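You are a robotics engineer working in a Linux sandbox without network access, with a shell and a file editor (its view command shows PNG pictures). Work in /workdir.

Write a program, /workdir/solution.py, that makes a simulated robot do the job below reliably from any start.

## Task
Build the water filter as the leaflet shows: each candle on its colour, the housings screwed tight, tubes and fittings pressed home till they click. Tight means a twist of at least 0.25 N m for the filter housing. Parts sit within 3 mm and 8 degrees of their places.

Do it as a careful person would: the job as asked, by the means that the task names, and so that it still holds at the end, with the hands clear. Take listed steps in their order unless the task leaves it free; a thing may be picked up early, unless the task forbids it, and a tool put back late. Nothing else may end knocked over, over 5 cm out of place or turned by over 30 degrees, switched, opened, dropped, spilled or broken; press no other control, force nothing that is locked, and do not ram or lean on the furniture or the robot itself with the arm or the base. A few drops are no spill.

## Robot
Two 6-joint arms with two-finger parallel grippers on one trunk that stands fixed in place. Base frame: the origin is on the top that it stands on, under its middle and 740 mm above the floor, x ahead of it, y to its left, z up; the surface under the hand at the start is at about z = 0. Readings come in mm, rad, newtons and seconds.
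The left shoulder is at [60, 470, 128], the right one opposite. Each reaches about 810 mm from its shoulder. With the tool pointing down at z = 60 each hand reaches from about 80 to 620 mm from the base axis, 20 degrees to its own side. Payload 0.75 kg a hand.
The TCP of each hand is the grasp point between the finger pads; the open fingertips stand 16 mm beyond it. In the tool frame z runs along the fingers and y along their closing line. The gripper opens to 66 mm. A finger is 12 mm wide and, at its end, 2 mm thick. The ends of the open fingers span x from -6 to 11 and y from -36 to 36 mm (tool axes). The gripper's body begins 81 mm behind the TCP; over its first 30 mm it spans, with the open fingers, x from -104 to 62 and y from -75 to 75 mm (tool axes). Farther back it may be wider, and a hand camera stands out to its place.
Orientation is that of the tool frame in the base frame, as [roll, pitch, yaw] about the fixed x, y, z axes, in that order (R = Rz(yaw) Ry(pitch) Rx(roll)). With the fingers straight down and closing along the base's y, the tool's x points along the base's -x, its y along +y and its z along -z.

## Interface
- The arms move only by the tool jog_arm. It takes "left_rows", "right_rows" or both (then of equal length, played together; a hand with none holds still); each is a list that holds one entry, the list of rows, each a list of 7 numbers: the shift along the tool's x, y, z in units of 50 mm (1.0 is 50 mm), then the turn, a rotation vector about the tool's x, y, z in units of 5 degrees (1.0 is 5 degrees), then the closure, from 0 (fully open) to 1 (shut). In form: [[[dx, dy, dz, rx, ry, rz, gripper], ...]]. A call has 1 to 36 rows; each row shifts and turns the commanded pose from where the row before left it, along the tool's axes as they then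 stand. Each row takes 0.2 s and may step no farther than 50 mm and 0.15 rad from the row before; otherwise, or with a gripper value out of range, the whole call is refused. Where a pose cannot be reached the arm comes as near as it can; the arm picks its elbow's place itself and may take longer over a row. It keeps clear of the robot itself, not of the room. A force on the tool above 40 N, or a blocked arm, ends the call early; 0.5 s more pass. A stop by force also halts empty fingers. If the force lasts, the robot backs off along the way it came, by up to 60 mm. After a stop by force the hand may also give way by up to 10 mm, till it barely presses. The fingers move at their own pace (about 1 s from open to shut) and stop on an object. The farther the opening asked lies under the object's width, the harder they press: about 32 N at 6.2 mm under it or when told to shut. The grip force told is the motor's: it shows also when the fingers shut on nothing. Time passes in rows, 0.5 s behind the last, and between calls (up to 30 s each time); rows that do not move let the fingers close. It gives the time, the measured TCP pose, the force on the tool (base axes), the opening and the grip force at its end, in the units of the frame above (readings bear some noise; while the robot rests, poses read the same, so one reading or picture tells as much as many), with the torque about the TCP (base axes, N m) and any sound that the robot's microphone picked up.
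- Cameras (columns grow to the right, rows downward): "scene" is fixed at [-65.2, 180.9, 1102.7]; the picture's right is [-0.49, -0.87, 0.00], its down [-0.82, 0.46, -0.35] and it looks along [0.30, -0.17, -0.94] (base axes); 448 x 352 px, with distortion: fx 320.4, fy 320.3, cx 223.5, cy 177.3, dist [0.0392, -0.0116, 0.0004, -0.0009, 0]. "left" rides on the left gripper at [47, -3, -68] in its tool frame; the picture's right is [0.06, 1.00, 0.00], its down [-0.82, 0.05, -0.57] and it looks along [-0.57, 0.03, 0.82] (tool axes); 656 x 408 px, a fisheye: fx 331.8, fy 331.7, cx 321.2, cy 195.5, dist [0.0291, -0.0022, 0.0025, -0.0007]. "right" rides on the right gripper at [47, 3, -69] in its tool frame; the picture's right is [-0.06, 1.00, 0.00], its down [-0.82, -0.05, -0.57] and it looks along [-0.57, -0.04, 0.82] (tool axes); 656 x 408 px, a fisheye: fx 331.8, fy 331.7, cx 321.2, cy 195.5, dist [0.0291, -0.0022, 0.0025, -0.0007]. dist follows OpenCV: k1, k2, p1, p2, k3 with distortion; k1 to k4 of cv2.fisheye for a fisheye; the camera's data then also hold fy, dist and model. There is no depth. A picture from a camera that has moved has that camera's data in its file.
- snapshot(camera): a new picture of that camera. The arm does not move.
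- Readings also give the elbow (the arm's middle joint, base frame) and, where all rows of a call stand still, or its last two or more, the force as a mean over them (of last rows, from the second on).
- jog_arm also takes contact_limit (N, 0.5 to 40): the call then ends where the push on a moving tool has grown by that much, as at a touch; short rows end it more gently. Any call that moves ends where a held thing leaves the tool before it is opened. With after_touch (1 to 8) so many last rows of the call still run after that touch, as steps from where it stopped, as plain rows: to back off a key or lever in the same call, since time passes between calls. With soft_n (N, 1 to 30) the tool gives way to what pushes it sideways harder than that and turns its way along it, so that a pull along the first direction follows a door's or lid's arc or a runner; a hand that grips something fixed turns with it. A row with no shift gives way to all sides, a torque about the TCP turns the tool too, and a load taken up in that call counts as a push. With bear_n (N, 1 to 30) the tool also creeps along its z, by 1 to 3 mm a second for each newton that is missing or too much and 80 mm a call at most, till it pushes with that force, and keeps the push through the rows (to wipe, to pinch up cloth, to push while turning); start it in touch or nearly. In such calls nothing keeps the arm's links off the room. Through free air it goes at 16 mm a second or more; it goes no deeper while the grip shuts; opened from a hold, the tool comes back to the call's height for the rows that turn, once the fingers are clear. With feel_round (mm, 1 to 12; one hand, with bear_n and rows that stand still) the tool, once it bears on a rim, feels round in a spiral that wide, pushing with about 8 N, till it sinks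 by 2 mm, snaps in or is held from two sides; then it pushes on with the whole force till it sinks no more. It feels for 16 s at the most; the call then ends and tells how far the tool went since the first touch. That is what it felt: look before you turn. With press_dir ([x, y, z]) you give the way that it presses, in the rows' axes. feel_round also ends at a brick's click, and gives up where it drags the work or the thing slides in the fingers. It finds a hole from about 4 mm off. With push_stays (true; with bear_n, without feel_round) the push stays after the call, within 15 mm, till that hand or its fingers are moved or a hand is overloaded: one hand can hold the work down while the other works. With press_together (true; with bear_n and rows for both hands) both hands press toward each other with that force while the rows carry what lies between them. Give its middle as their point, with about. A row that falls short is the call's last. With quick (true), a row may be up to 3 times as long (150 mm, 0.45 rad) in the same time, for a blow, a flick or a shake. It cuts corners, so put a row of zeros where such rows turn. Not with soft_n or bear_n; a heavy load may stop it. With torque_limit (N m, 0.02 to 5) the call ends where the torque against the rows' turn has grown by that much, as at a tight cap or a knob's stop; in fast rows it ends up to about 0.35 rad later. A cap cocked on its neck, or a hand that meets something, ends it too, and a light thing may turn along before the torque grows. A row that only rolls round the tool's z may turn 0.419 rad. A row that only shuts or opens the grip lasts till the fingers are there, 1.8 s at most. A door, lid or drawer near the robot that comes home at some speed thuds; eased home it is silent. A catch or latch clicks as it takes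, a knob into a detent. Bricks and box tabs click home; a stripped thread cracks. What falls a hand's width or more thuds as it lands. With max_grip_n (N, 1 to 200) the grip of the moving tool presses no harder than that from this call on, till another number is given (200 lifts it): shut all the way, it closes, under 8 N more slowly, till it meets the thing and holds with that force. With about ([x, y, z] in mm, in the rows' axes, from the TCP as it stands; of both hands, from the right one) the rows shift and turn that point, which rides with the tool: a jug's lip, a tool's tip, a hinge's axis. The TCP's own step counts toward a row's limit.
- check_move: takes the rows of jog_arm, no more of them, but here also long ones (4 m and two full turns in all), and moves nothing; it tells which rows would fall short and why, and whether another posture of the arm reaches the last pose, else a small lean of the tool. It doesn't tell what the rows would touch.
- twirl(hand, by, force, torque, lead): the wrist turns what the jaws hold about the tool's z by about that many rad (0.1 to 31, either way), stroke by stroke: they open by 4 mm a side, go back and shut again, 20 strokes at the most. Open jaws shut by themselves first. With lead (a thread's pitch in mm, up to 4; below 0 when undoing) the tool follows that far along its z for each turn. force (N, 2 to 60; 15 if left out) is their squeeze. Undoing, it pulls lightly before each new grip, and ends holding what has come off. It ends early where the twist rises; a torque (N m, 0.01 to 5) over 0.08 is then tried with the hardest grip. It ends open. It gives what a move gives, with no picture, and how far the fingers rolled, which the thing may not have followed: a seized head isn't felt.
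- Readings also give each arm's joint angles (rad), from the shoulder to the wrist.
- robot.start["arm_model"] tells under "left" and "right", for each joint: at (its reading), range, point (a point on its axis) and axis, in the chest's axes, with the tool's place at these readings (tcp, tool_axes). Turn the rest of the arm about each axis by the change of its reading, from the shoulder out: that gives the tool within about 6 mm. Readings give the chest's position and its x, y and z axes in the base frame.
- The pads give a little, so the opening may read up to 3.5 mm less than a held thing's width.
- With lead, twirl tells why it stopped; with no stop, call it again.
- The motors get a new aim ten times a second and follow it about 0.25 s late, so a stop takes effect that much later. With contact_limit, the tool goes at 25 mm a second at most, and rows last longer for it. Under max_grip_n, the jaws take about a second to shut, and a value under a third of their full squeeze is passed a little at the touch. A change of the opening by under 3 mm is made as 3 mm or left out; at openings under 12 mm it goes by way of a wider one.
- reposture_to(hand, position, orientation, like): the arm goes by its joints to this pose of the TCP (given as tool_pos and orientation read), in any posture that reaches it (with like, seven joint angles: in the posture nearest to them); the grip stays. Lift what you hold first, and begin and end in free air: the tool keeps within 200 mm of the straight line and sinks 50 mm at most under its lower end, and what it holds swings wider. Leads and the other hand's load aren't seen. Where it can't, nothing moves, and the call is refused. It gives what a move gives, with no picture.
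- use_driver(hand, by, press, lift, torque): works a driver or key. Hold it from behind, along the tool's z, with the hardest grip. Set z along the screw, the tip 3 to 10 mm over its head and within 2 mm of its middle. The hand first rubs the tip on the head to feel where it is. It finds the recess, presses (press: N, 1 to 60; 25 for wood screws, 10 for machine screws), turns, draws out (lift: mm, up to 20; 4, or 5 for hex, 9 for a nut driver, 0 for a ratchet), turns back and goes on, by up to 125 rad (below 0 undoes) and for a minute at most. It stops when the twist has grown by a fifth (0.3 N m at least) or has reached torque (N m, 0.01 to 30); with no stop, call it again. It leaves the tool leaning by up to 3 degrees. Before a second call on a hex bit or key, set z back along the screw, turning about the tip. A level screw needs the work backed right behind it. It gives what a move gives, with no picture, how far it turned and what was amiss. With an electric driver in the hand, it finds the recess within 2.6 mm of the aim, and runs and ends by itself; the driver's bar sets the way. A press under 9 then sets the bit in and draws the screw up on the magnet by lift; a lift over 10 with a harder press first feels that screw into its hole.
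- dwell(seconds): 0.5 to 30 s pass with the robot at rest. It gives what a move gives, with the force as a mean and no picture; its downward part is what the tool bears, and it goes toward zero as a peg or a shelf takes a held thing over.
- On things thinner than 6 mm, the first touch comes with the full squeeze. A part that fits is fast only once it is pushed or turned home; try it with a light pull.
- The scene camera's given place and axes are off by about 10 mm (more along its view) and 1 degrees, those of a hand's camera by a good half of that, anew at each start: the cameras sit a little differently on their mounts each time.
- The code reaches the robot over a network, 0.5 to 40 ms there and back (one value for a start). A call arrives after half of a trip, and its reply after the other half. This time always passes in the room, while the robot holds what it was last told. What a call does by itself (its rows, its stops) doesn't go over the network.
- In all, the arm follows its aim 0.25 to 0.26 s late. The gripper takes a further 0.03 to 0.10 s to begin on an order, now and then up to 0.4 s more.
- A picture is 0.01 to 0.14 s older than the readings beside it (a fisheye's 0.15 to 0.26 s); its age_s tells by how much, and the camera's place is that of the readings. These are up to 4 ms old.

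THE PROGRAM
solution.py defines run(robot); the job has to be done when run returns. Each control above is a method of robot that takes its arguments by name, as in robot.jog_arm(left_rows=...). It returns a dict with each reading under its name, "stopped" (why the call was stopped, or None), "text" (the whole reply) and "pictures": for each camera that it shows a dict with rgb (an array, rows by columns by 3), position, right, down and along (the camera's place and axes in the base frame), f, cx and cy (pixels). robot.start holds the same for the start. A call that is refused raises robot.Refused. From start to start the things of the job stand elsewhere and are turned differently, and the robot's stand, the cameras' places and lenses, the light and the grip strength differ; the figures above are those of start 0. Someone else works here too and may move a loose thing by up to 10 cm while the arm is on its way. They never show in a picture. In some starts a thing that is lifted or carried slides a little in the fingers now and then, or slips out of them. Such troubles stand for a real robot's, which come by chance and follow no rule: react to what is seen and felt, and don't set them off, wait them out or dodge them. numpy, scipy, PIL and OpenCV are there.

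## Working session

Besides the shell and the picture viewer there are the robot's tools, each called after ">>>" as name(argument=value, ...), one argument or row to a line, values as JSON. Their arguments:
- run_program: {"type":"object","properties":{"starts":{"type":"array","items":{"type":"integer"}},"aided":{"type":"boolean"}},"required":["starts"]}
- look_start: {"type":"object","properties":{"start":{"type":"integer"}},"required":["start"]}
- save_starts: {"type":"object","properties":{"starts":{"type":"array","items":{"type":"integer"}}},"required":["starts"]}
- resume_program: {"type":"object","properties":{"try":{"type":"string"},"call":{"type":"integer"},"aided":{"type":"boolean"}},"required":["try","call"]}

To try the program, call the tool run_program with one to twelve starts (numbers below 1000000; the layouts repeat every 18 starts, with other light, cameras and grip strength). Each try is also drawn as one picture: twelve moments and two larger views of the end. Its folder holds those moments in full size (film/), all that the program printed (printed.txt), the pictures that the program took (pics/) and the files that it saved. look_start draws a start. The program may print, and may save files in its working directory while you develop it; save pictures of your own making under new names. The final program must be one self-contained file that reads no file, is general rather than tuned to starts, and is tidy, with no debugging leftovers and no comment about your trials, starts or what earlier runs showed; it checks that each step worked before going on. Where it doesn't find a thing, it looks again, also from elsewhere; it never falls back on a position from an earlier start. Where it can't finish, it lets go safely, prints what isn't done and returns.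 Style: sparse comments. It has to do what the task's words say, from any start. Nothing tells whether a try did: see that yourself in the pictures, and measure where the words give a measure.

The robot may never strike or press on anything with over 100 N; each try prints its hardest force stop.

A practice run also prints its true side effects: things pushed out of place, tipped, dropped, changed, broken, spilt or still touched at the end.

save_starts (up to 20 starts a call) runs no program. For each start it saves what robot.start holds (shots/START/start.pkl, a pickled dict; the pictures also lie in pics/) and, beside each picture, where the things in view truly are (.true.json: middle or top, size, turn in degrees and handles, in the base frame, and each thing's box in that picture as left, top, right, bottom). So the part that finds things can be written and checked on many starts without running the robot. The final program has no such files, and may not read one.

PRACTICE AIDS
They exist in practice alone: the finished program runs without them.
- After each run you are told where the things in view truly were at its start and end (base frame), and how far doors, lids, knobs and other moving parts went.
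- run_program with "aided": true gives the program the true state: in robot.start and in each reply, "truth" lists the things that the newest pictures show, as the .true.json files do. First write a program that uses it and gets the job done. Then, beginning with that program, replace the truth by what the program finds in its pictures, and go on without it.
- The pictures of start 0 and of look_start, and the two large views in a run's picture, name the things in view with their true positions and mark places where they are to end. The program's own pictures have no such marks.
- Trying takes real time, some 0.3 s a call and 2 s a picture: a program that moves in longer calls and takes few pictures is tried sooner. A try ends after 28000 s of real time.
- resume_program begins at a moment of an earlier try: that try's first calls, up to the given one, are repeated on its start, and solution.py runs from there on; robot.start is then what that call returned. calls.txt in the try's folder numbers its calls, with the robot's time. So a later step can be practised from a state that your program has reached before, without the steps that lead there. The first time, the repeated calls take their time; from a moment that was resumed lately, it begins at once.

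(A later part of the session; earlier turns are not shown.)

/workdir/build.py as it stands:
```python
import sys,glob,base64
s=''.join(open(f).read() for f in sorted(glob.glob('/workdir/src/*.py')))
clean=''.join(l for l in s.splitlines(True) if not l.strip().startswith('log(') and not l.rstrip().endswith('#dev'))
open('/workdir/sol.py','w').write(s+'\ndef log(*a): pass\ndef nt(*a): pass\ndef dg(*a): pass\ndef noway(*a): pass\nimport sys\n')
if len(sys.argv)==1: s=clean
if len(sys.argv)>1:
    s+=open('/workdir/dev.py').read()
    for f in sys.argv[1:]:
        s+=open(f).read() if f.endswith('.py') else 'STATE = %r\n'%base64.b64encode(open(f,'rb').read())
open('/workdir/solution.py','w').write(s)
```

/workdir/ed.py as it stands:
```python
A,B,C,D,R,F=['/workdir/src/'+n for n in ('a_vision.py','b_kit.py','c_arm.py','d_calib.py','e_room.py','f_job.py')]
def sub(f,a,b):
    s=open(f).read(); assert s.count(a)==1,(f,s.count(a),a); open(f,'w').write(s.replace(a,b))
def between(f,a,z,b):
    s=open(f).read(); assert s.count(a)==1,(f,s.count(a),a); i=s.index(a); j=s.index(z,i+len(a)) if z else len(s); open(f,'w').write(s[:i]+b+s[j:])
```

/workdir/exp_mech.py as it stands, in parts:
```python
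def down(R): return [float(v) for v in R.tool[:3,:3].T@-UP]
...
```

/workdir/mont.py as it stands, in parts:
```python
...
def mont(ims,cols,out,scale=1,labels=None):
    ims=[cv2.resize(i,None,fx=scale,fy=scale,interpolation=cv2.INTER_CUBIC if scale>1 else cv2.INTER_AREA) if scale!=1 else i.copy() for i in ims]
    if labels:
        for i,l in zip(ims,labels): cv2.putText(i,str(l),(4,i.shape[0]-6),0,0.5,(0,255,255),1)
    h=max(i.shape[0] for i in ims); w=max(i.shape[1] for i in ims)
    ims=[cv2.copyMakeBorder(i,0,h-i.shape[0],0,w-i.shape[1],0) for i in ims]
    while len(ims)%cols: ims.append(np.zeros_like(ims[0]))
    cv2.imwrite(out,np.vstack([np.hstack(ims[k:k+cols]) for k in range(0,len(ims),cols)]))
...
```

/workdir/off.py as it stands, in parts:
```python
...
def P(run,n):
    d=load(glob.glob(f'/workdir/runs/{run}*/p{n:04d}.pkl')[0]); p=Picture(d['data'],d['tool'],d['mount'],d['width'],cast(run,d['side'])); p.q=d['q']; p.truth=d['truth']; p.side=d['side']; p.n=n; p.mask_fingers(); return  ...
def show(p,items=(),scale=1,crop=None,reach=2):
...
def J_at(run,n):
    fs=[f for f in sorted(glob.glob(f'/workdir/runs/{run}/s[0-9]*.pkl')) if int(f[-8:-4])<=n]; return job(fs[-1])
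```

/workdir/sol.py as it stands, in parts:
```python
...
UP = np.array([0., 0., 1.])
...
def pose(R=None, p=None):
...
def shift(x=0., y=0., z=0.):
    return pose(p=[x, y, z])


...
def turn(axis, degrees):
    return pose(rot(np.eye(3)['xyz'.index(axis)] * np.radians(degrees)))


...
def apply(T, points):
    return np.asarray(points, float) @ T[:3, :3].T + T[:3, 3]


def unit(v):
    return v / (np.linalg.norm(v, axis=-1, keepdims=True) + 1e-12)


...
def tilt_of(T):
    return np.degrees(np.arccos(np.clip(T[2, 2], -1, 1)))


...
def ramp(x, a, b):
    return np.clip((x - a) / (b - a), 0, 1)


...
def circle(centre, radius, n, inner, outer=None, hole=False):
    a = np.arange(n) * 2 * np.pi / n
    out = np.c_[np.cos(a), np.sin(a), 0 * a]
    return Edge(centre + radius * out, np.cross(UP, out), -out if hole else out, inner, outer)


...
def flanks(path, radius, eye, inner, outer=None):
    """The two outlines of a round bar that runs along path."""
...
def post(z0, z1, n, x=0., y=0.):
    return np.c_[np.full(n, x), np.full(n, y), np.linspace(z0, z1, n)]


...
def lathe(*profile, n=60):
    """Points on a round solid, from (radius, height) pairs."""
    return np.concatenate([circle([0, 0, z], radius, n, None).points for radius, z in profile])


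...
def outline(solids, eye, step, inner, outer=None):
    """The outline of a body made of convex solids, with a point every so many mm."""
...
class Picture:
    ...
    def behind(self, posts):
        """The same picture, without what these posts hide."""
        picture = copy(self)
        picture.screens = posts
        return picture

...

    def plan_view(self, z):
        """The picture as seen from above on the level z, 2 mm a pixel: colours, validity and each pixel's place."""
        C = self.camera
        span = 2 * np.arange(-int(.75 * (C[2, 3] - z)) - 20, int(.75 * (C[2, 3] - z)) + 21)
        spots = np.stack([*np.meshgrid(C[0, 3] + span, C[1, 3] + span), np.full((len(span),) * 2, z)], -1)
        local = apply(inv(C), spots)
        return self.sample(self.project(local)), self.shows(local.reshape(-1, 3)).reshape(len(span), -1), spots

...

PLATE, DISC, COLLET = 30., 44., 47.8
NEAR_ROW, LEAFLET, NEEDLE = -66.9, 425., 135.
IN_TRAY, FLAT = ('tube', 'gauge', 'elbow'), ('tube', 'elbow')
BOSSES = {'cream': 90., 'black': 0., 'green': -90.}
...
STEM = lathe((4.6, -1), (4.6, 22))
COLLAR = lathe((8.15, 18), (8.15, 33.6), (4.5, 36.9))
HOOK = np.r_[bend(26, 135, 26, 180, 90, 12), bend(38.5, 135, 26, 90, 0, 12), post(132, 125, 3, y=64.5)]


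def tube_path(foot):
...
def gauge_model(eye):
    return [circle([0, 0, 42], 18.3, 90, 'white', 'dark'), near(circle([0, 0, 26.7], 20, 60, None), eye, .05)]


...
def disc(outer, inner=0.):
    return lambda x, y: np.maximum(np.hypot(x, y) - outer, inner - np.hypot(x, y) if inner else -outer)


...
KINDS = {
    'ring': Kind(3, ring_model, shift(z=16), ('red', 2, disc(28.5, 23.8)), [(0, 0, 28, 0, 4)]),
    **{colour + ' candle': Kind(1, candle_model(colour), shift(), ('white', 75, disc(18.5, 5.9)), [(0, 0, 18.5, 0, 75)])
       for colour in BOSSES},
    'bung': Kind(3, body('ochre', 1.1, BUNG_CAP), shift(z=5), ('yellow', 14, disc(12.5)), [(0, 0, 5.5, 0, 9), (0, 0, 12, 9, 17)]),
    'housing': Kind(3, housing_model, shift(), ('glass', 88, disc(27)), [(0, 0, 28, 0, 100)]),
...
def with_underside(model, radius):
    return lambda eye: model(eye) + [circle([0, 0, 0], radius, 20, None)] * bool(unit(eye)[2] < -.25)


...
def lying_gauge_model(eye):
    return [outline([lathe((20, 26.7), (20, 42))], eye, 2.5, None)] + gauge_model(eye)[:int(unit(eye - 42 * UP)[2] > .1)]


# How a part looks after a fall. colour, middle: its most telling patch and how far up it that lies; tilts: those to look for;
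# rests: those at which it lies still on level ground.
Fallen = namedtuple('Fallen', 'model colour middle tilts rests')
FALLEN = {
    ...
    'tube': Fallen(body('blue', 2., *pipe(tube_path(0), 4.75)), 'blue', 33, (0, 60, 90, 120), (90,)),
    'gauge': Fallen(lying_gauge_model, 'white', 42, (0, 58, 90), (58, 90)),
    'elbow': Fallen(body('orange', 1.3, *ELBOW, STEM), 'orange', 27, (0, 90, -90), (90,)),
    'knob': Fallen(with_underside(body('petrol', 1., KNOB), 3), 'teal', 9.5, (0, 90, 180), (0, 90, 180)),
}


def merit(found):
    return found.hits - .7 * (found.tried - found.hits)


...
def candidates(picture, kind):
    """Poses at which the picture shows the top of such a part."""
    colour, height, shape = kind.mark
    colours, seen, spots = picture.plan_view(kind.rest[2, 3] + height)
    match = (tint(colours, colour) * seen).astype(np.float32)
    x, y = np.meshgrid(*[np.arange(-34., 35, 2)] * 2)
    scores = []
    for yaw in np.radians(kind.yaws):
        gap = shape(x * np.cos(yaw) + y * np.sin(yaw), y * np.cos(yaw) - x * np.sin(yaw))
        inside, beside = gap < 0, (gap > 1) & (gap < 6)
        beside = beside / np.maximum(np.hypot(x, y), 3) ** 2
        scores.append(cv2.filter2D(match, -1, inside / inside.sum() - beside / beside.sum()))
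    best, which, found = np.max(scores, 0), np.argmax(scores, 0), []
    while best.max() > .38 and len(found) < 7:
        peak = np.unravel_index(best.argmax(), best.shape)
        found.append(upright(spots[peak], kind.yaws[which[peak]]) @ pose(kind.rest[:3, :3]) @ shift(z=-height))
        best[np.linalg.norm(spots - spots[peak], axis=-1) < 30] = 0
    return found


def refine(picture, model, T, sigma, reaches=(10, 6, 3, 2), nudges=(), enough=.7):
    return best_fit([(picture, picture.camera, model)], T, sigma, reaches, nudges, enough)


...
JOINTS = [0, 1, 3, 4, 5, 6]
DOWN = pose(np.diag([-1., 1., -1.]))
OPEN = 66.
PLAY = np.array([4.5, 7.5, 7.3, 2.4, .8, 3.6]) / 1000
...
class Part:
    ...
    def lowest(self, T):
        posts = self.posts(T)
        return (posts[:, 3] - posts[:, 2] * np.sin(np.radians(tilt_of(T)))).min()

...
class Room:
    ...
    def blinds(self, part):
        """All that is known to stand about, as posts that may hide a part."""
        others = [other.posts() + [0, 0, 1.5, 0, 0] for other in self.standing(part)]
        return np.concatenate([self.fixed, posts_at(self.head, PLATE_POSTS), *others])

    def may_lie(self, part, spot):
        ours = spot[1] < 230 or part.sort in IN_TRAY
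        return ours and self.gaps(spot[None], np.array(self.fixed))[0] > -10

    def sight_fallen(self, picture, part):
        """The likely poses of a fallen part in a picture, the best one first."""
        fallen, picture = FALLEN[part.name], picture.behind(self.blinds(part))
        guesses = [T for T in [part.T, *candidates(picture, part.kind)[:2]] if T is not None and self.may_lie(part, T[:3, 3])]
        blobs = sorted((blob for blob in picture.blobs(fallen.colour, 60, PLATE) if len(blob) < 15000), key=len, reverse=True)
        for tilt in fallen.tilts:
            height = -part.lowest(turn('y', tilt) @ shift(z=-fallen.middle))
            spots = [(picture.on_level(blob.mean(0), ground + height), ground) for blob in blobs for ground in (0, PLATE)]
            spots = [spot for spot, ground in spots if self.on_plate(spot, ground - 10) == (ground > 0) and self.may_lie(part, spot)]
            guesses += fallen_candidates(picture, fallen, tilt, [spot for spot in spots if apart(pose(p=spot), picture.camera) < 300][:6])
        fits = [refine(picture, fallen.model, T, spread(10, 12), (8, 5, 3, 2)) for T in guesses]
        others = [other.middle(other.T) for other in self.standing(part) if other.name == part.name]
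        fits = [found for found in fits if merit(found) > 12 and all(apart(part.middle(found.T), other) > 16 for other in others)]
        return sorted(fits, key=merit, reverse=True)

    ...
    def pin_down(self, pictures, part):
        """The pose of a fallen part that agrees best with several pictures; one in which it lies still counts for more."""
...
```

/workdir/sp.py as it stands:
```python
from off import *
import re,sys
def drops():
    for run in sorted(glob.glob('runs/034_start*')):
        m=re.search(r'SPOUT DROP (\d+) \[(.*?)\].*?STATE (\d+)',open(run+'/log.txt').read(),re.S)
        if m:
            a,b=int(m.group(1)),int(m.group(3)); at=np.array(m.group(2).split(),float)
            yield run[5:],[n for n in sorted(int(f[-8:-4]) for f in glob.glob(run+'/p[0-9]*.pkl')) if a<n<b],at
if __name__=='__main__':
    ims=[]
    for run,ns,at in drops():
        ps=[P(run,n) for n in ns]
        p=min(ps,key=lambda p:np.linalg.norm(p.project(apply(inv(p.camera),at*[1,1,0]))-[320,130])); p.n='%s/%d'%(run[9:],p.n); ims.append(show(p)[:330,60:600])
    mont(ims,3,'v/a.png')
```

View /workdir/v/a.png

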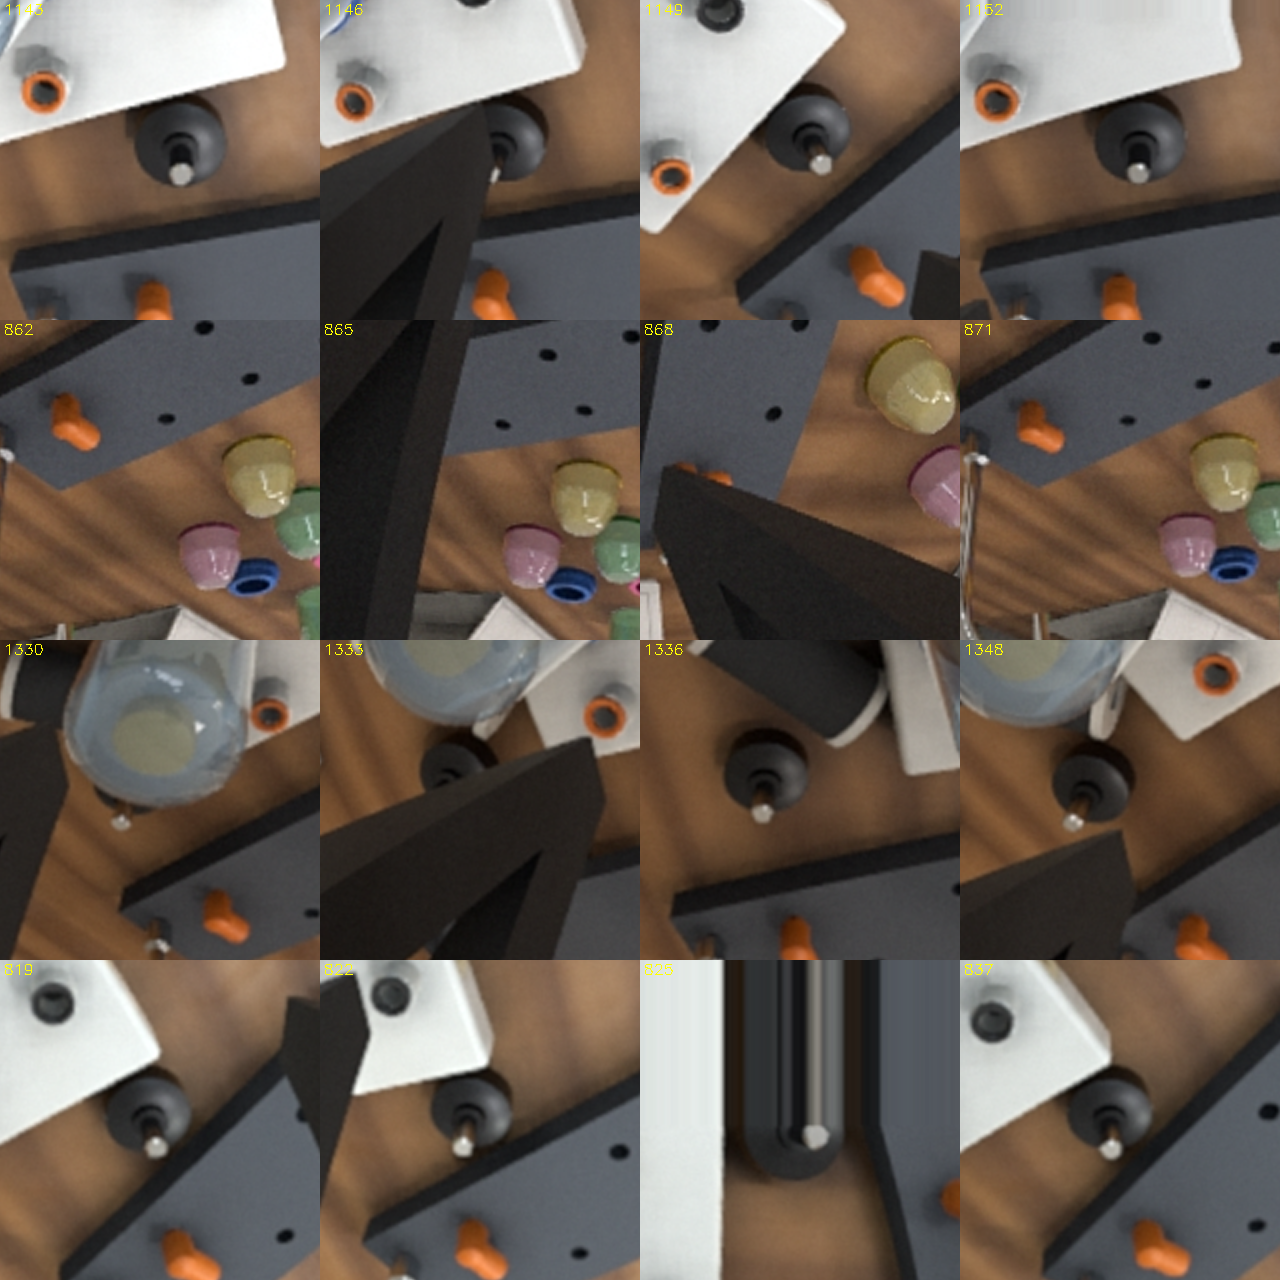

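```bash
cd /workdir && cat ev.py bed.py | head -70; python3 - <<'E'
from ed import *
sub(B,'''IN_TRAY, FLAT = ('tube', 'gauge', 'elbow'), ('tube', 'elbow')''','''IN_TRAY, FLAT = ('tube', 'gauge', 'elbow'), ('tube', 'elbow', 'spout')''')
sub(B,'''    return [outline([lathe((20, 26.7), (20, 42))], eye, 2.5, None)] + gauge_model(eye)[:int(unit(eye - 42 * UP)[2] > .1)]
''','''    return [outline([lathe((20, 26.7), (20, 42))], eye, 2.5, None)] + gauge_model(eye)[:int(unit(eye - 42 * UP)[2] > .1)]


def lying_spout_model(eye):
    return [outline([COLLAR, STEM], eye, 2.5, None), *flanks(SPOUT[8:], 4.2, eye, None)]
''')
sub(B,'''post(132, 125, 3, y=64.5)]
''','''post(132, 125, 3, y=64.5)]
SPOUT = np.r_[post(0, 130, 27), HOOK]
''')
sub(B,'''# rests: those at which it lies still on level ground.
Fallen = namedtuple('Fallen', 'model colour middle tilts rests')''','''# rests: those at which it lies still on level ground; backs: how it looks from above when it is upside down.
Fallen = namedtuple('Fallen', 'model colour middle tilts rests backs', defaults=[()])''')
sub(B,'''    'gauge': Fallen(lying_gauge_model, 'white', 42, (0, 58, 90), (58, 90)),''',
'''    'gauge': Fallen(with_underside(lying_gauge_model, 4.2), 'white', 42, (0, 58, 90), (58, 90, 180),
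                    [KINDS['gauge']._replace(rest=shift(z=42 + ground) @ DOWN, mark=('black', 29, disc(20, 7))) for ground in (0, PLATE)]),''')
sub(B,''' 'teal', 9.5, (0, 90, 180), (0, 90, 180)),
''',''' 'teal', 9.5, (0, 90, 180), (0, 90, 180)),
    'spout': Fallen(lying_spout_model, 'grey', 90, (), (90,)),
''')
sub(B,"picture.plan_view(kind.rest[2, 3] + height)","picture.plan_view(apply(kind.rest, height * UP)[2])")
sub(C,'''DOWN = pose(np.diag([-1., 1., -1.]))
''','')
sub(B,'''PLATE, DISC, COLLET =''','''DOWN = pose(np.diag([-1., 1., -1.]))
PLATE, DISC, COLLET =''')
sub(B,'''def refine(picture''','''def spout_candidates(picture):
    """Poses in which the spout, lying flat, covers the most of the thin bright streaks in a picture."""
    guesses = []
    for level in (6, 22, 38, 54):
        colours, seen, spots = picture.plan_view(level)
        streaks = np.minimum(cv2.morphologyEx(colours.min(2), cv2.MORPH_TOPHAT, np.ones((7, 7))), .25)
        streaks = cv2.blur(np.where(seen, streaks, np.float32(.05)), (3, 3))
        for yaw, face in product(range(0, 360, 5), (90, -90)):
            T, shape = turn('z', yaw) @ turn('y', face) @ shift(0, -20, -80), np.zeros((91, 91))
            shape[tuple(np.round(apply(T, SPOUT)[:, 1::-1] / 2 + 45).astype(int).T)] = 1
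            score = cv2.filter2D(streaks, -1, shape / shape.sum(), borderType=cv2.BORDER_CONSTANT)
            guesses.append((score.max(), pose(p=spots.reshape(-1, 3)[score.argmax()]) @ T))
    poses = [T for _, T in sorted(guesses, key=lambda guess: -guess[0])[:40]]
    return [T for k, T in enumerate(poses) if all(np.abs(apply(T - U, SPOUT)).max() > 25 for U in poses[:k])][:6]


def refine(picture''')
sub(R,'''        guesses = [T for T in [part.T, *candidates(picture, part.kind)[:2]] if T is not None and self.may_lie(part, T[:3, 3])]
''','''        guesses = spout_candidates(picture) if part.sort == 'spout' else [
            T for kind in (part.kind, *fallen.backs) for T in candidates(picture, kind)[:2]]
        guesses = [T for T in [part.T, *guesses] if T is not None and self.may_lie(part, T[:3, 3])]
''')
sub(R,"ours = spot[1] < 230 or part.sort in IN_TRAY","ours = spot[1] < 230 or part.sort in IN_TRAY + FLAT")
E
python3 build.py exp.py; cat > sp2.py <<'E'
from sp import *
import time
from multiprocessing import Pool
def one(a):
    run,ns,at=a; J=J_at(run,ns[-1]+3); part=J.room.parts[-1]; part.T=None; part.hold=None; part.lost=True
    ps=[P(run,n) for n in ns]; t=time.time(); fs=[J.room.sight_fallen(p,part) for p in ps]; t=time.time()-t
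    k=sorted(range(len(ps)),key=lambda k:-(merit(fs[k][0]) if fs[k] else -99))[:3]
    s=run+' %.1fs '%(t/len(ps))+' '.join('%d/%d'%(f[0].hits,f[0].tried) if f else '-' for f in fs)
    b=J.room.pin_down([ps[i] for i in k],part)
    s+=' => %s tilt %.0f low %.1f %d/%d'%(b.T[:3,3],tilt_of(b.T),part.lowest(b.T),b.hits,b.tried)
    return s,[show(ps[i].behind(J.room.blinds(part)),[(b.T,lying_spout_model)],1,(apply(b.T,[0,15,85]),130)) for i in k[:2]]
if __name__=='__main__':
    out=Pool(4).map(one,list(drops()))
    for s,_ in out: print(s)
    mont([i for _,ims in out for i in ims],6,'v/a.png')
E
nproc; python3 sp2.py
```

```text
< truncated: earlier output is in /tmp/bash_jobs.1000/dd38d561422f/stdout >
):
        run=d[5:]; ns=sorted(k[1] for k in IDX if k[0]==run)
        for sec in open(d+'/log.txt').read().split('===== ')[1:]:
            m=re.match(r'([a-z ]+) (\d+)',sec); name,n0=m[1],int(m[2]); s=None
            for l in sec.split('\n'):
                if l.startswith(' sought'): s=int(l.split()[1])
                if l.startswith(' lies'):
                    m=re.match(r' lies (\d+) \[(.*?)\] (\S+) (\S+) (\d+) (\d+)',l); n=int(m[1]); p=np.array(m[2].split(),float)
                    pn=[k for k in ns if s<=k<=n]
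                    ts=[t for t in IDX[run,pn[-1]]['truth'] if TN.get(name,name) in t['name']]
                    t=min(ts,key=lambda t:np.linalg.norm(apply(frame(run),t['centre'])[:2]-p[:2]),default=None)
                    if t and np.linalg.norm(apply(frame(run),t['centre'])[:2]-p[:2])>70: t=None
                    out.append(dict(run=run,name=name,n0=n0,ns=pn,p=p,tilt=float(m[3]),low=float(m[4]),hits=int(m[5]),tried=int(m[6]),t=t))
    return out
if __name__=='__main__':
    import sys
    E=events(sys.argv[1]); pickle.dump(E,open('ev%s.pkl'%sys.argv[1],'wb'))
    from collections import Counter
    print(Counter(e['name'].split()[-1] for e in E))
    for sort in 'ring candle bung housing tube gauge elbow knob'.split():
        seen=set(); L=[]
        for e in E:
            if e['name'].endswith(sort) and e['t']:
                k=(e['run'],*np.round(np.array(e['t']['centre'])/4))
                if k not in seen: seen.add(k); L.append('%d@%d>%.0f'%(e['t']['tilt'],e['t']['foot_top_z'][0],e['tilt']))
        print(sort,' '.join(L))
from idx import *
import sys,time
Arm.may_go=lambda a,T:True
import os; ONLY=os.environ.get("ONLY","").split()
E=[];seen=set()
for e in load('ev029.pkl'):
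    k=(e['run'],e['name'],*np.round((np.array(e['t']['centre']) if e['t'] else e['p'])[:2]/(6 if e['t'] else 40)))
    if k not in seen and e['name'].split()[-1] in sys.argv[1].split(',') and (e['t'] and (e['t']['tilt']>5 or e['t']['foot_top_z'][0]<2) or e['name'] in('knob','gauge')): seen.add(k); E.append(e)
if ONLY: E=[e for e in E if "%s/%d"%(e["run"][-2:],e["ns"][-1]) in ONLY]
def setup(e):
    J=J_at(e['run'],e['ns'][0]); R=J.room
    ps=[p for p in R.parts if p.name==e['name'] and not p.done]
    if e['name']!='bung': ps.sort(key=lambda p:np.inf if p.T is None else np.linalg.norm(p.T[:3,3]-J.right.points[1]))
    for p in ps[1:]:
        if p.lost or p.fallen or p.T is not None and np.linalg.norm(p.T[:2,3]-e['p'][:2])<25: p.T=None
    for p in R.parts:
        if p.done and not p.fitted: p.T=None
    ps[0].T=None
    return J,ps[0]
def case(e):
    J,part=setup(e); R=J.room; name=e['name']; t=e['t']; run=e['run']
    t0=time.time(); ps=[PP((run,n)) for n in e['ns']]; M=FALLEN[name].model
    k=2 if name in('bung','knob') else 1.5 if name in('elbow','gauge') else .8
    try: f=R.pin_down(ps,part)
    except ValueError: return '%s none'%ps[-1].n,None
    c=part.middle(f.T)[:3,3]
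    s='%s %.2f>%.2f/%d t%.0f>%.0f'%(ps[-1].n,e['hits']/e['tried'],f.hits/max(f.tried,1),f.tried,e['tilt'],tilt_of(f.T))+('(%d)'%t['tilt'] if t else '')+' z%.0f'%part.lowest(f.T)
    im=cv2.resize(show(ps[1],[(f.T,M)],k,(c,64/k)),(128,128))
    if len(sys.argv)>2:
        R.map_ground(ps,FALLEN[name].colour); part.lies(f.T); place=dict(STEPS)[name]
        a=min([J.right]+[J.left]*(part.sort in IN_TRAY),key=lambda a:np.linalg.norm(c-a.points[1])) if name!='elbow' else J.left
        J.loads[J.right]=R.parts[-1] if name=='elbow' else None
        w=J.plan(a,part,seats(part,place)); s+=' %s %.0f'%(a.side[0],w.effort)
        if w.effort>40: w=J.plan(a,part,J.rests(a,part),True); s+='/%.0f'%w.effort+(' %.0f,%.0f t%.0f'%(*(R.head@w.place)[:2,3],tilt_of(w.place)) if w.hold else '')
    return s,im
if __name__=='__main__':
    from multiprocessing import Pool
    t0=time.time(); out=Pool(2).map(case,E,1)
    print(' | '.join(s for s,_ in out),'%.0fs each'%((time.time()-t0)*2/len(E)))
    mont([im for _,im in out if im is not None],10,'v/a.png')
2
Still running in the background as job /tmp/bash_jobs.1000/dd38d561422f (pid 15323).
```

View /workdir/v/a.png

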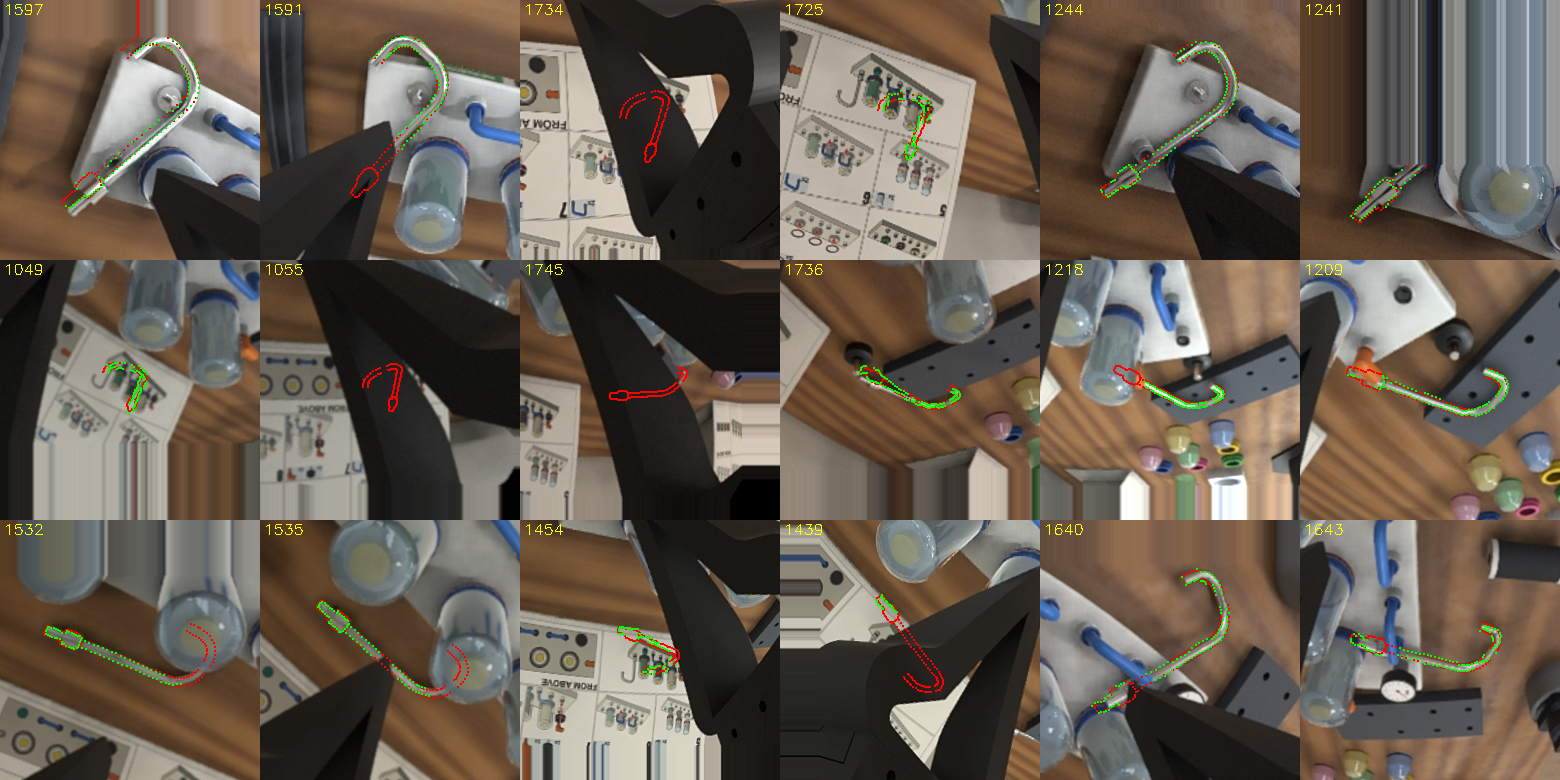

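```bash
cd /workdir; J=/tmp/bash_jobs.1000/dd38d561422f; ls $J; tail -12 $J/stdout | cut -c1-200; tail -5 $J/stderr; ps aux --sort=-%cpu | head -8 | cut -c1-150; diff -rq src src_035
```

```text
pid
rc
stderr
stdout
waiter
    print(' | '.join(s for s,_ in out),'%.0fs each'%((time.time()-t0)*2/len(E)))
    mont([im for _,im in out if im is not None],10,'v/a.png')
2
034_start109 25.8s - 47/87 67/127 - 57/73 33/59 92/130 => [ 335.34 -341.33   42.04] tilt 90 low 15.8 122/195
034_start110 25.8s 27/37 - 68/123 63/124 65/124 48/64 54/90 => [657.09  80.51   8.53] tilt 90 low 0.0 66/123
034_start112 25.4s 76/128 58/100 73/123 74/121 57/75 81/131 78/114 => [ 358.59 -326.06   38.59] tilt 90 low 30.1 185/290
034_start114 25.6s - 35/49 71/123 72/123 77/123 - 55/81 => [602.53 117.33   8.49] tilt 90 low -0.0 122/244
034_start115 25.4s 65/102 31/50 69/131 77/130 77/131 69/119 79/122 => [523.61  32.17   8.57] tilt 90 low 0.1 78/130
034_start116 24.5s 78/119 78/106 71/126 74/125 83/101 - 49/90 => [340.84 -36.72  46.12] tilt 97 low 19.9 232/314
034_start117 25.4s 34/62 50/50 85/89 73/82 - 62/103 50/97 => [ 443.51 -265.7     8.33] tilt 90 low -0.2 144/213
034_start118 25.6s 57/109 58/91 - 70/123 60/113 61/110 80/119 => [ 522.44 -186.34    8.6 ] tilt 90 low 0.1 126/261
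034_start120 12.8s 44/79 66/127 64/124 75/125 68/126 58/117 44/74 => [ 275.87 -101.48   49.08] tilt 100 low 9.5 192/355
USER       PID %CPU %MEM    VSZ   RSS TTY      STAT START   TIME COMMAND
root         1  0.6  0.3  68340 15228 ?        S<Ll Jan03   6:54 /process_api --firecracker-init --addr 0.0.0.0:2024 --max-ws-buffer-size 32768 --bloc
root      5854  0.6  0.0      0     0 ?        I    02:20   4:13 [kdamond.0]
root     14873  0.0  0.0      0     0 ?        I    13:00   0:01 [kworker/0:0-virtio_vsock]
root     14923  0.0  0.0      0     0 ?        I    13:05   0:00 [kworker/1:2-virtio_vsock]
root        15  0.0  0.0      0     0 ?        I    Jan03   0:15 [rcu_preempt]
root        43  0.0  0.0      0     0 ?        SN   Jan03   0:06 [khugepaged]
Files src/b_kit.py and src_035/b_kit.py differ
Files src/c_arm.py and src_035/c_arm.py differ
Files src/e_room.py and src_035/e_room.py differ
```

View /workdir/v/a.png

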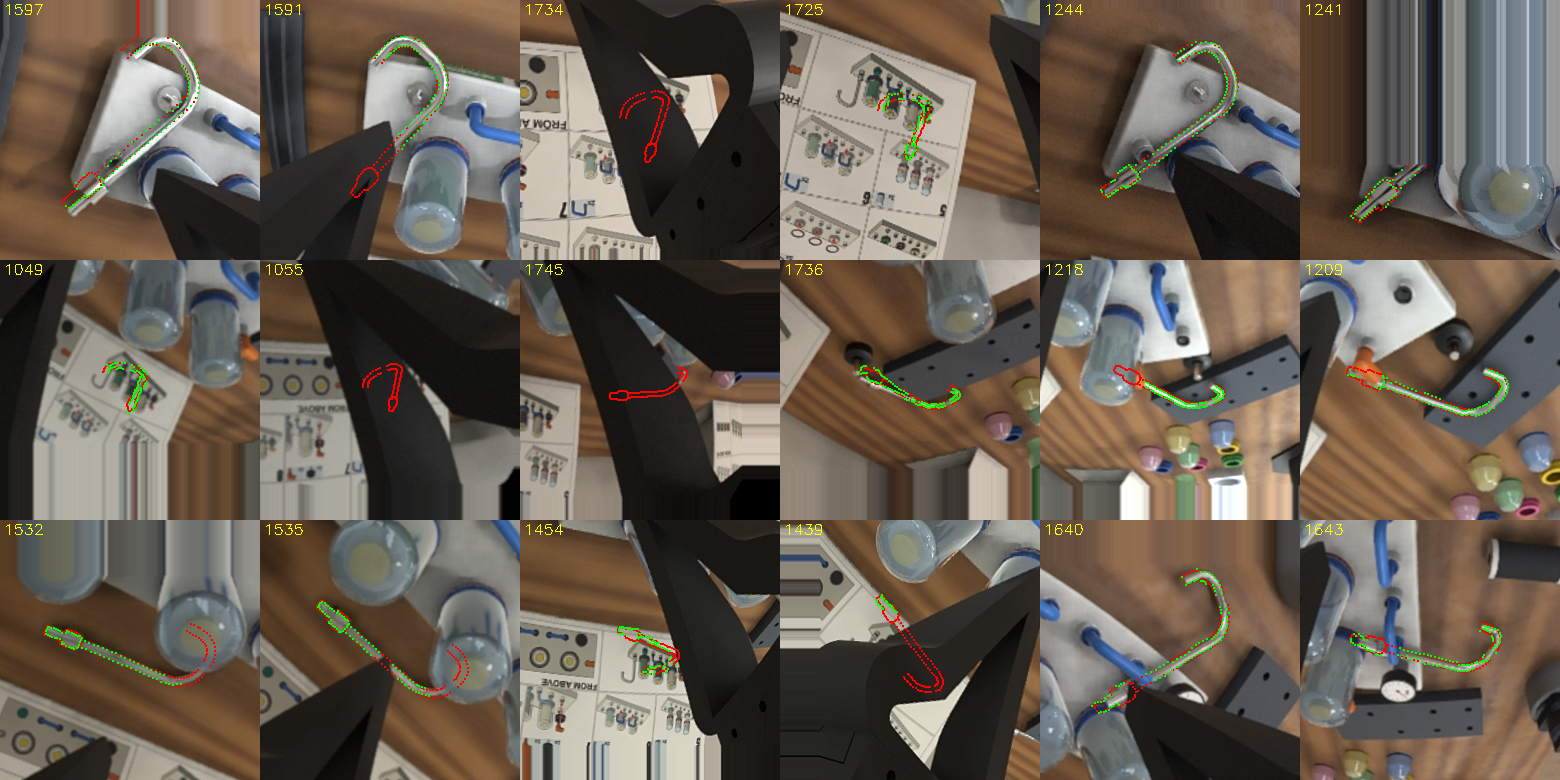

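```bash
cd /workdir && cat > sp3.py <<'E'
from sp import *
import cProfile,pstats
run,ns,at=list(drops())[0]; J=J_at(run,ns[-1]+3); part=J.room.parts[-1]; part.T=None; part.hold=None; part.lost=True
p=P(run,ns[-1]); pr=cProfile.Profile(); pr.enable(); J.room.sight_fallen(p,part); pr.disable(); pstats.Stats(pr).sort_stats('tottime').print_stats(5)
E
python3 sp3.py | tail -12 | cut -c1-150
```

```text
   Ordered by: internal time
   List reduced from 201 to 5 due to restriction <5>

   ncalls  tottime  percall  cumtime  percall filename:lineno(function)
      576    6.350    0.011    6.350    0.011 {filter2D}
       82    2.508    0.031    2.508    0.031 {method 'sort' of 'numpy.ndarray' objects}
       65    2.129    0.033    6.178    0.095 /workdir/sol.py:248(in_sight)
       90    0.706    0.008    0.706    0.008 {method 'copy' of 'numpy.ndarray' objects}
     2750    0.617    0.000    0.617    0.000 {built-in method numpy.asanyarray}
```

```bash
cd /workdir && python3 - <<'E'
from ed import *
sub(A,'''    def plan_view(self, z):''','''    def plan_view(self, z, reach=np.inf):''')
sub(A,'''        span = 2 * np.arange(-int(.75 * (C[2, 3] - z)) - 20, int(.75 * (C[2, 3] - z)) + 21)
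''','''        half = int(min(1.5 * (C[2, 3] - z) + 40, reach) / 2)
        span = 2 * np.arange(-half, half + 1)
''')
between(B,'def spout_candidates','def refine(picture','''def spout_candidates(picture):
    """Poses in which the spout, lying flat or propped up, covers the most of the thin bright streaks in a picture."""
    guesses, middle = [], shift(0, -20, -80)
    for level in (6, 28, 50):
        colours, seen, spots = picture.behind([]).plan_view(level, 270)
        streaks = np.minimum(cv2.morphologyEx(colours.min(2), cv2.MORPH_TOPHAT, np.ones((7, 7))), .25) * seen
        streaks = cv2.blur(streaks, (3, 3)) - cv2.blur(streaks, (15, 15))
        for yaw, face in product(range(0, 360, 5), (90, -90)):
            T, shape = turn('z', yaw) @ turn('y', face), np.zeros((91, 91))
            shape[tuple(np.round(apply(T @ middle, SPOUT)[:, 1::-1] / 2 + 45).astype(int).T)] = 1
            score = cv2.filter2D(streaks, -1, shape / shape.sum(), borderType=cv2.BORDER_CONSTANT)
            guesses.append((score.max(), pose(p=spots.reshape(-1, 3)[score.argmax()]) @ T))
    poses = [T for _, T in sorted(guesses, key=lambda guess: -guess[0])[:40]]
    poses = [T for k, T in enumerate(poses) if all(np.abs(apply((T - U) @ middle, SPOUT)).max() > 25 for U in poses[:k])]
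    return [T @ turn('y', tilt) @ turn('z', roll) @ middle for T in poses[:3] for tilt, roll in ((0, 0), *product((15, -15), repeat=2))]


''')
E
python3 build.py exp.py; sed -i 's/Pool(4)/Pool(2)/' sp2.py; export OMP_NUM_THREADS=1 OPENBLAS_NUM_THREADS=1; timeout 550 python3 sp2.py
```

```text
034_start109 2.2s 72/126 - - - 58/73 52/82 96/129 => [ 332.43 -340.89   60.36] tilt 94 low 20.1 133/195
034_start110 2.3s - - 62/127 - - 54/72 70/102 => [ 321.46 -196.48   38.41] tilt 90 low 29.9 58/96
034_start112 2.2s 60/84 - - - 83/125 79/128 85/122 => [ 357.98 -325.95   38.51] tilt 90 low 30.0 179/290
034_start114 2.2s 69/112 35/49 - - 73/128 61/128 39/72 => [ 460.45 -239.44   29.79] tilt 95 low 11.0 181/292
034_start115 2.2s 46/85 - - - - 29/33 30/49 => [ 346.55 -129.81   38.53] tilt 90 low 30.0 36/51
034_start116 2.3s 78/119 76/105 - - - 69/134 - => [344.78 -33.03  38.75] tilt 95 low 18.2 162/243
034_start117 2.2s 34/38 50/50 85/89 73/82 - 62/103 - => [ 443.5  -265.67    8.33] tilt 90 low -0.2 145/213
034_start118 2.1s - 16/21 - - - 86/133 71/134 => [530.02 -85.58   8.58] tilt 90 low 0.1 140/327
034_start120 2.3s - 58/77 - 48/88 60/110 - 48/97 => [ 265.25 -102.5    56.34] tilt 106 low -2.8 215/343
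```

View /workdir/v/a.png

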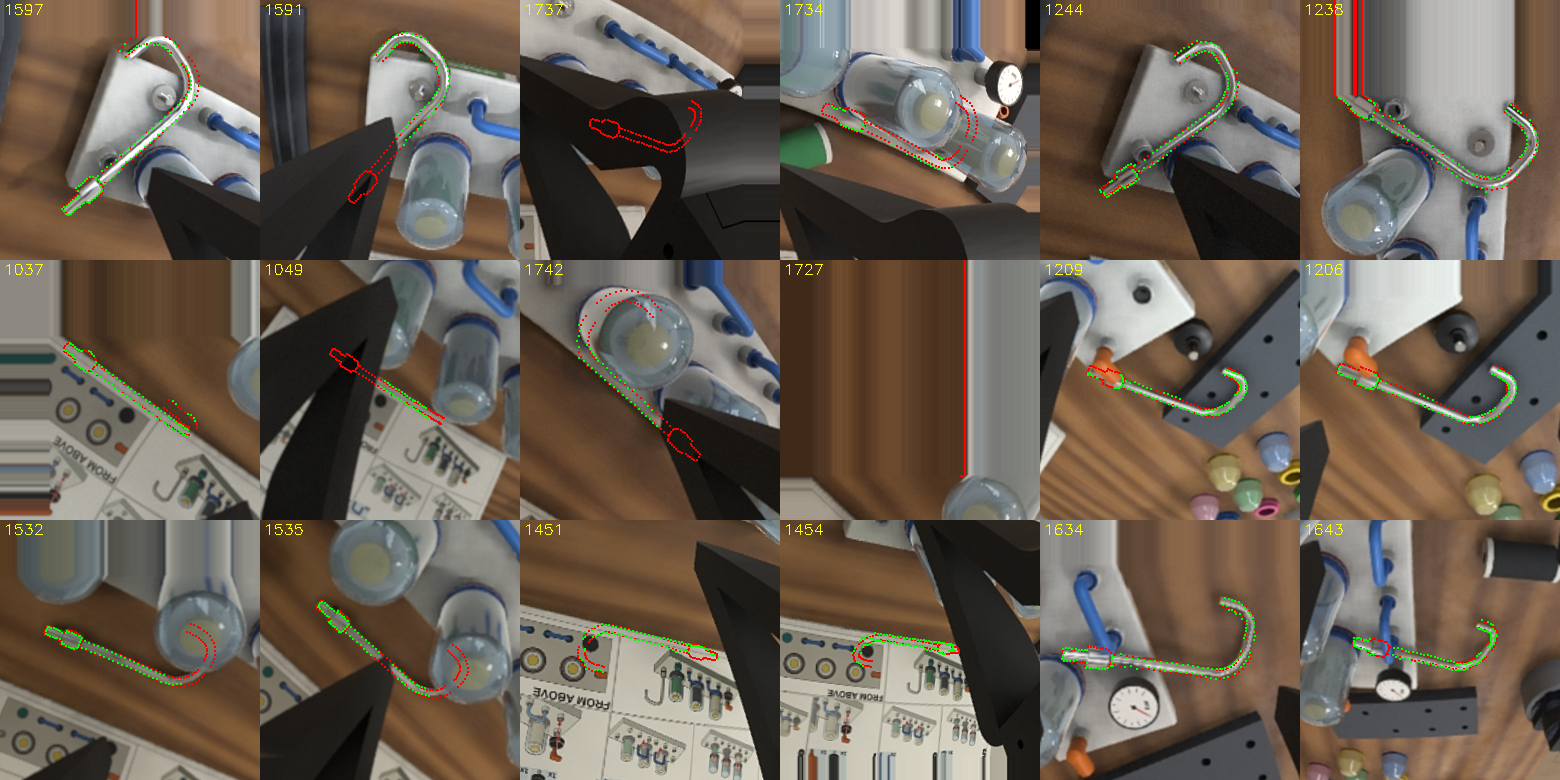

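```bash
cd /workdir && cat > sp4.py <<'E'
from sp import *
from multiprocessing import Pool
def cands(picture):
    guesses, middle = [], shift(0, -20, -80)
    for level in (6, 28, 50):
        colours, seen, spots = picture.plan_view(level, 270)
        streaks = (cv2.morphologyEx(colours.min(2), cv2.MORPH_TOPHAT, np.ones((6, 6))) > .1) & seen
        streaks = cv2.dilate(np.float32(streaks), np.ones((3, 3))); raw=streaks
        streaks = streaks - ramp(cv2.blur(streaks, (19, 19)), .4, 1)
        for yaw, face in product(range(0, 360, 4), (90, -90)):
            T, shape = turn('z', yaw) @ turn('y', face), np.zeros((91, 91))
            shape[tuple(np.round(apply(T @ middle, SPOUT)[:, 1::-1] / 2 + 45).astype(int).T)] = 1
            score = cv2.filter2D(streaks, -1, shape / shape.sum(), borderType=cv2.BORDER_CONSTANT)
            guesses.append((score.max(), pose(p=spots.reshape(-1, 3)[score.argmax()]) @ T@middle,level,colours,raw,spots))
    return max(guesses,key=lambda g:g[0])
def one(a):
    run,ns,at=a; gs=[cands(P(run,n)) for n in ns]; ims=[]
    for g in sorted(gs,key=lambda g:-g[0])[:2]:
        im=np.uint8(np.clip(g[3][...,::-1]*160,0,255)); im[...,1]=np.where(g[4]>0,np.minimum(im[...,1].astype(int)+90,255),im[...,1]); im=np.ascontiguousarray(im)
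        for q in ((apply(g[1],SPOUT)-g[5][0,0])/2).round().astype(int): cv2.circle(im,(int(q[0]),int(q[1])),0,(0,0,255))
        cv2.putText(im,'%s %.2f'%(run[-3:],g[0]),(3,14),0,.5,(0,255,255),1); ims.append(im)
    return run+' '+' '.join('%.2f(%d,%d)'%(g[0],*apply(g[1],[0,20,80])[:2]) for g in gs),ims
if __name__=='__main__':
    out=Pool(2).map(one,list(drops()))
    for s,_ in out: print(s)
    mont([i for _,ims in out for i in ims],6,'v/a.png')
E
export OMP_NUM_THREADS=1 OPENBLAS_NUM_THREADS=1; timeout 550 python3 sp4.py
```

```text
034_start109 0.74(213,29) 0.80(340,-205) 0.86(471,-342) 0.91(297,-108) 0.89(208,-166) 0.78(470,-196) 0.82(250,-317)
034_start110 0.75(230,32) 0.83(358,-199) 0.79(217,15) 0.87(320,-108) 0.86(254,-147) 0.88(261,-123) 0.83(222,-265)
034_start112 0.76(304,67) 0.85(226,-108) 0.82(476,-210) 0.95(331,-96) 0.82(264,-153) 0.93(468,-214) 0.76(293,-301)
034_start114 0.80(209,-5) 0.87(209,-11) 0.88(436,-46) 0.94(320,-103) 0.94(132,-188) 0.89(467,-238) 0.89(232,-279)
034_start115 0.70(385,32) 0.72(387,-81) 0.76(487,-183) 0.86(341,-120) 0.85(283,-153) 0.84(513,-184) 0.87(238,-285)
034_start116 0.92(297,35) 0.90(288,15) 0.88(476,-89) 0.90(346,-134) 0.78(236,-245) 0.84(469,-290) 0.88(240,-278)
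034_start117 0.63(314,103) 0.84(250,-74) 0.74(496,-43) 0.84(349,-109) 0.86(315,-322) 0.84(514,-240) 0.89(249,-278)
034_start118 0.80(360,75) 0.91(250,-84) 0.83(331,-10) 0.86(356,-115) 0.89(245,-167) 0.83(306,-103) 0.89(250,-282)
034_start120 0.73(234,16) 0.87(188,-78) 0.81(458,-96) 0.94(325,-102) 0.81(227,-159) 0.80(507,-285) 0.88(239,-272)
```

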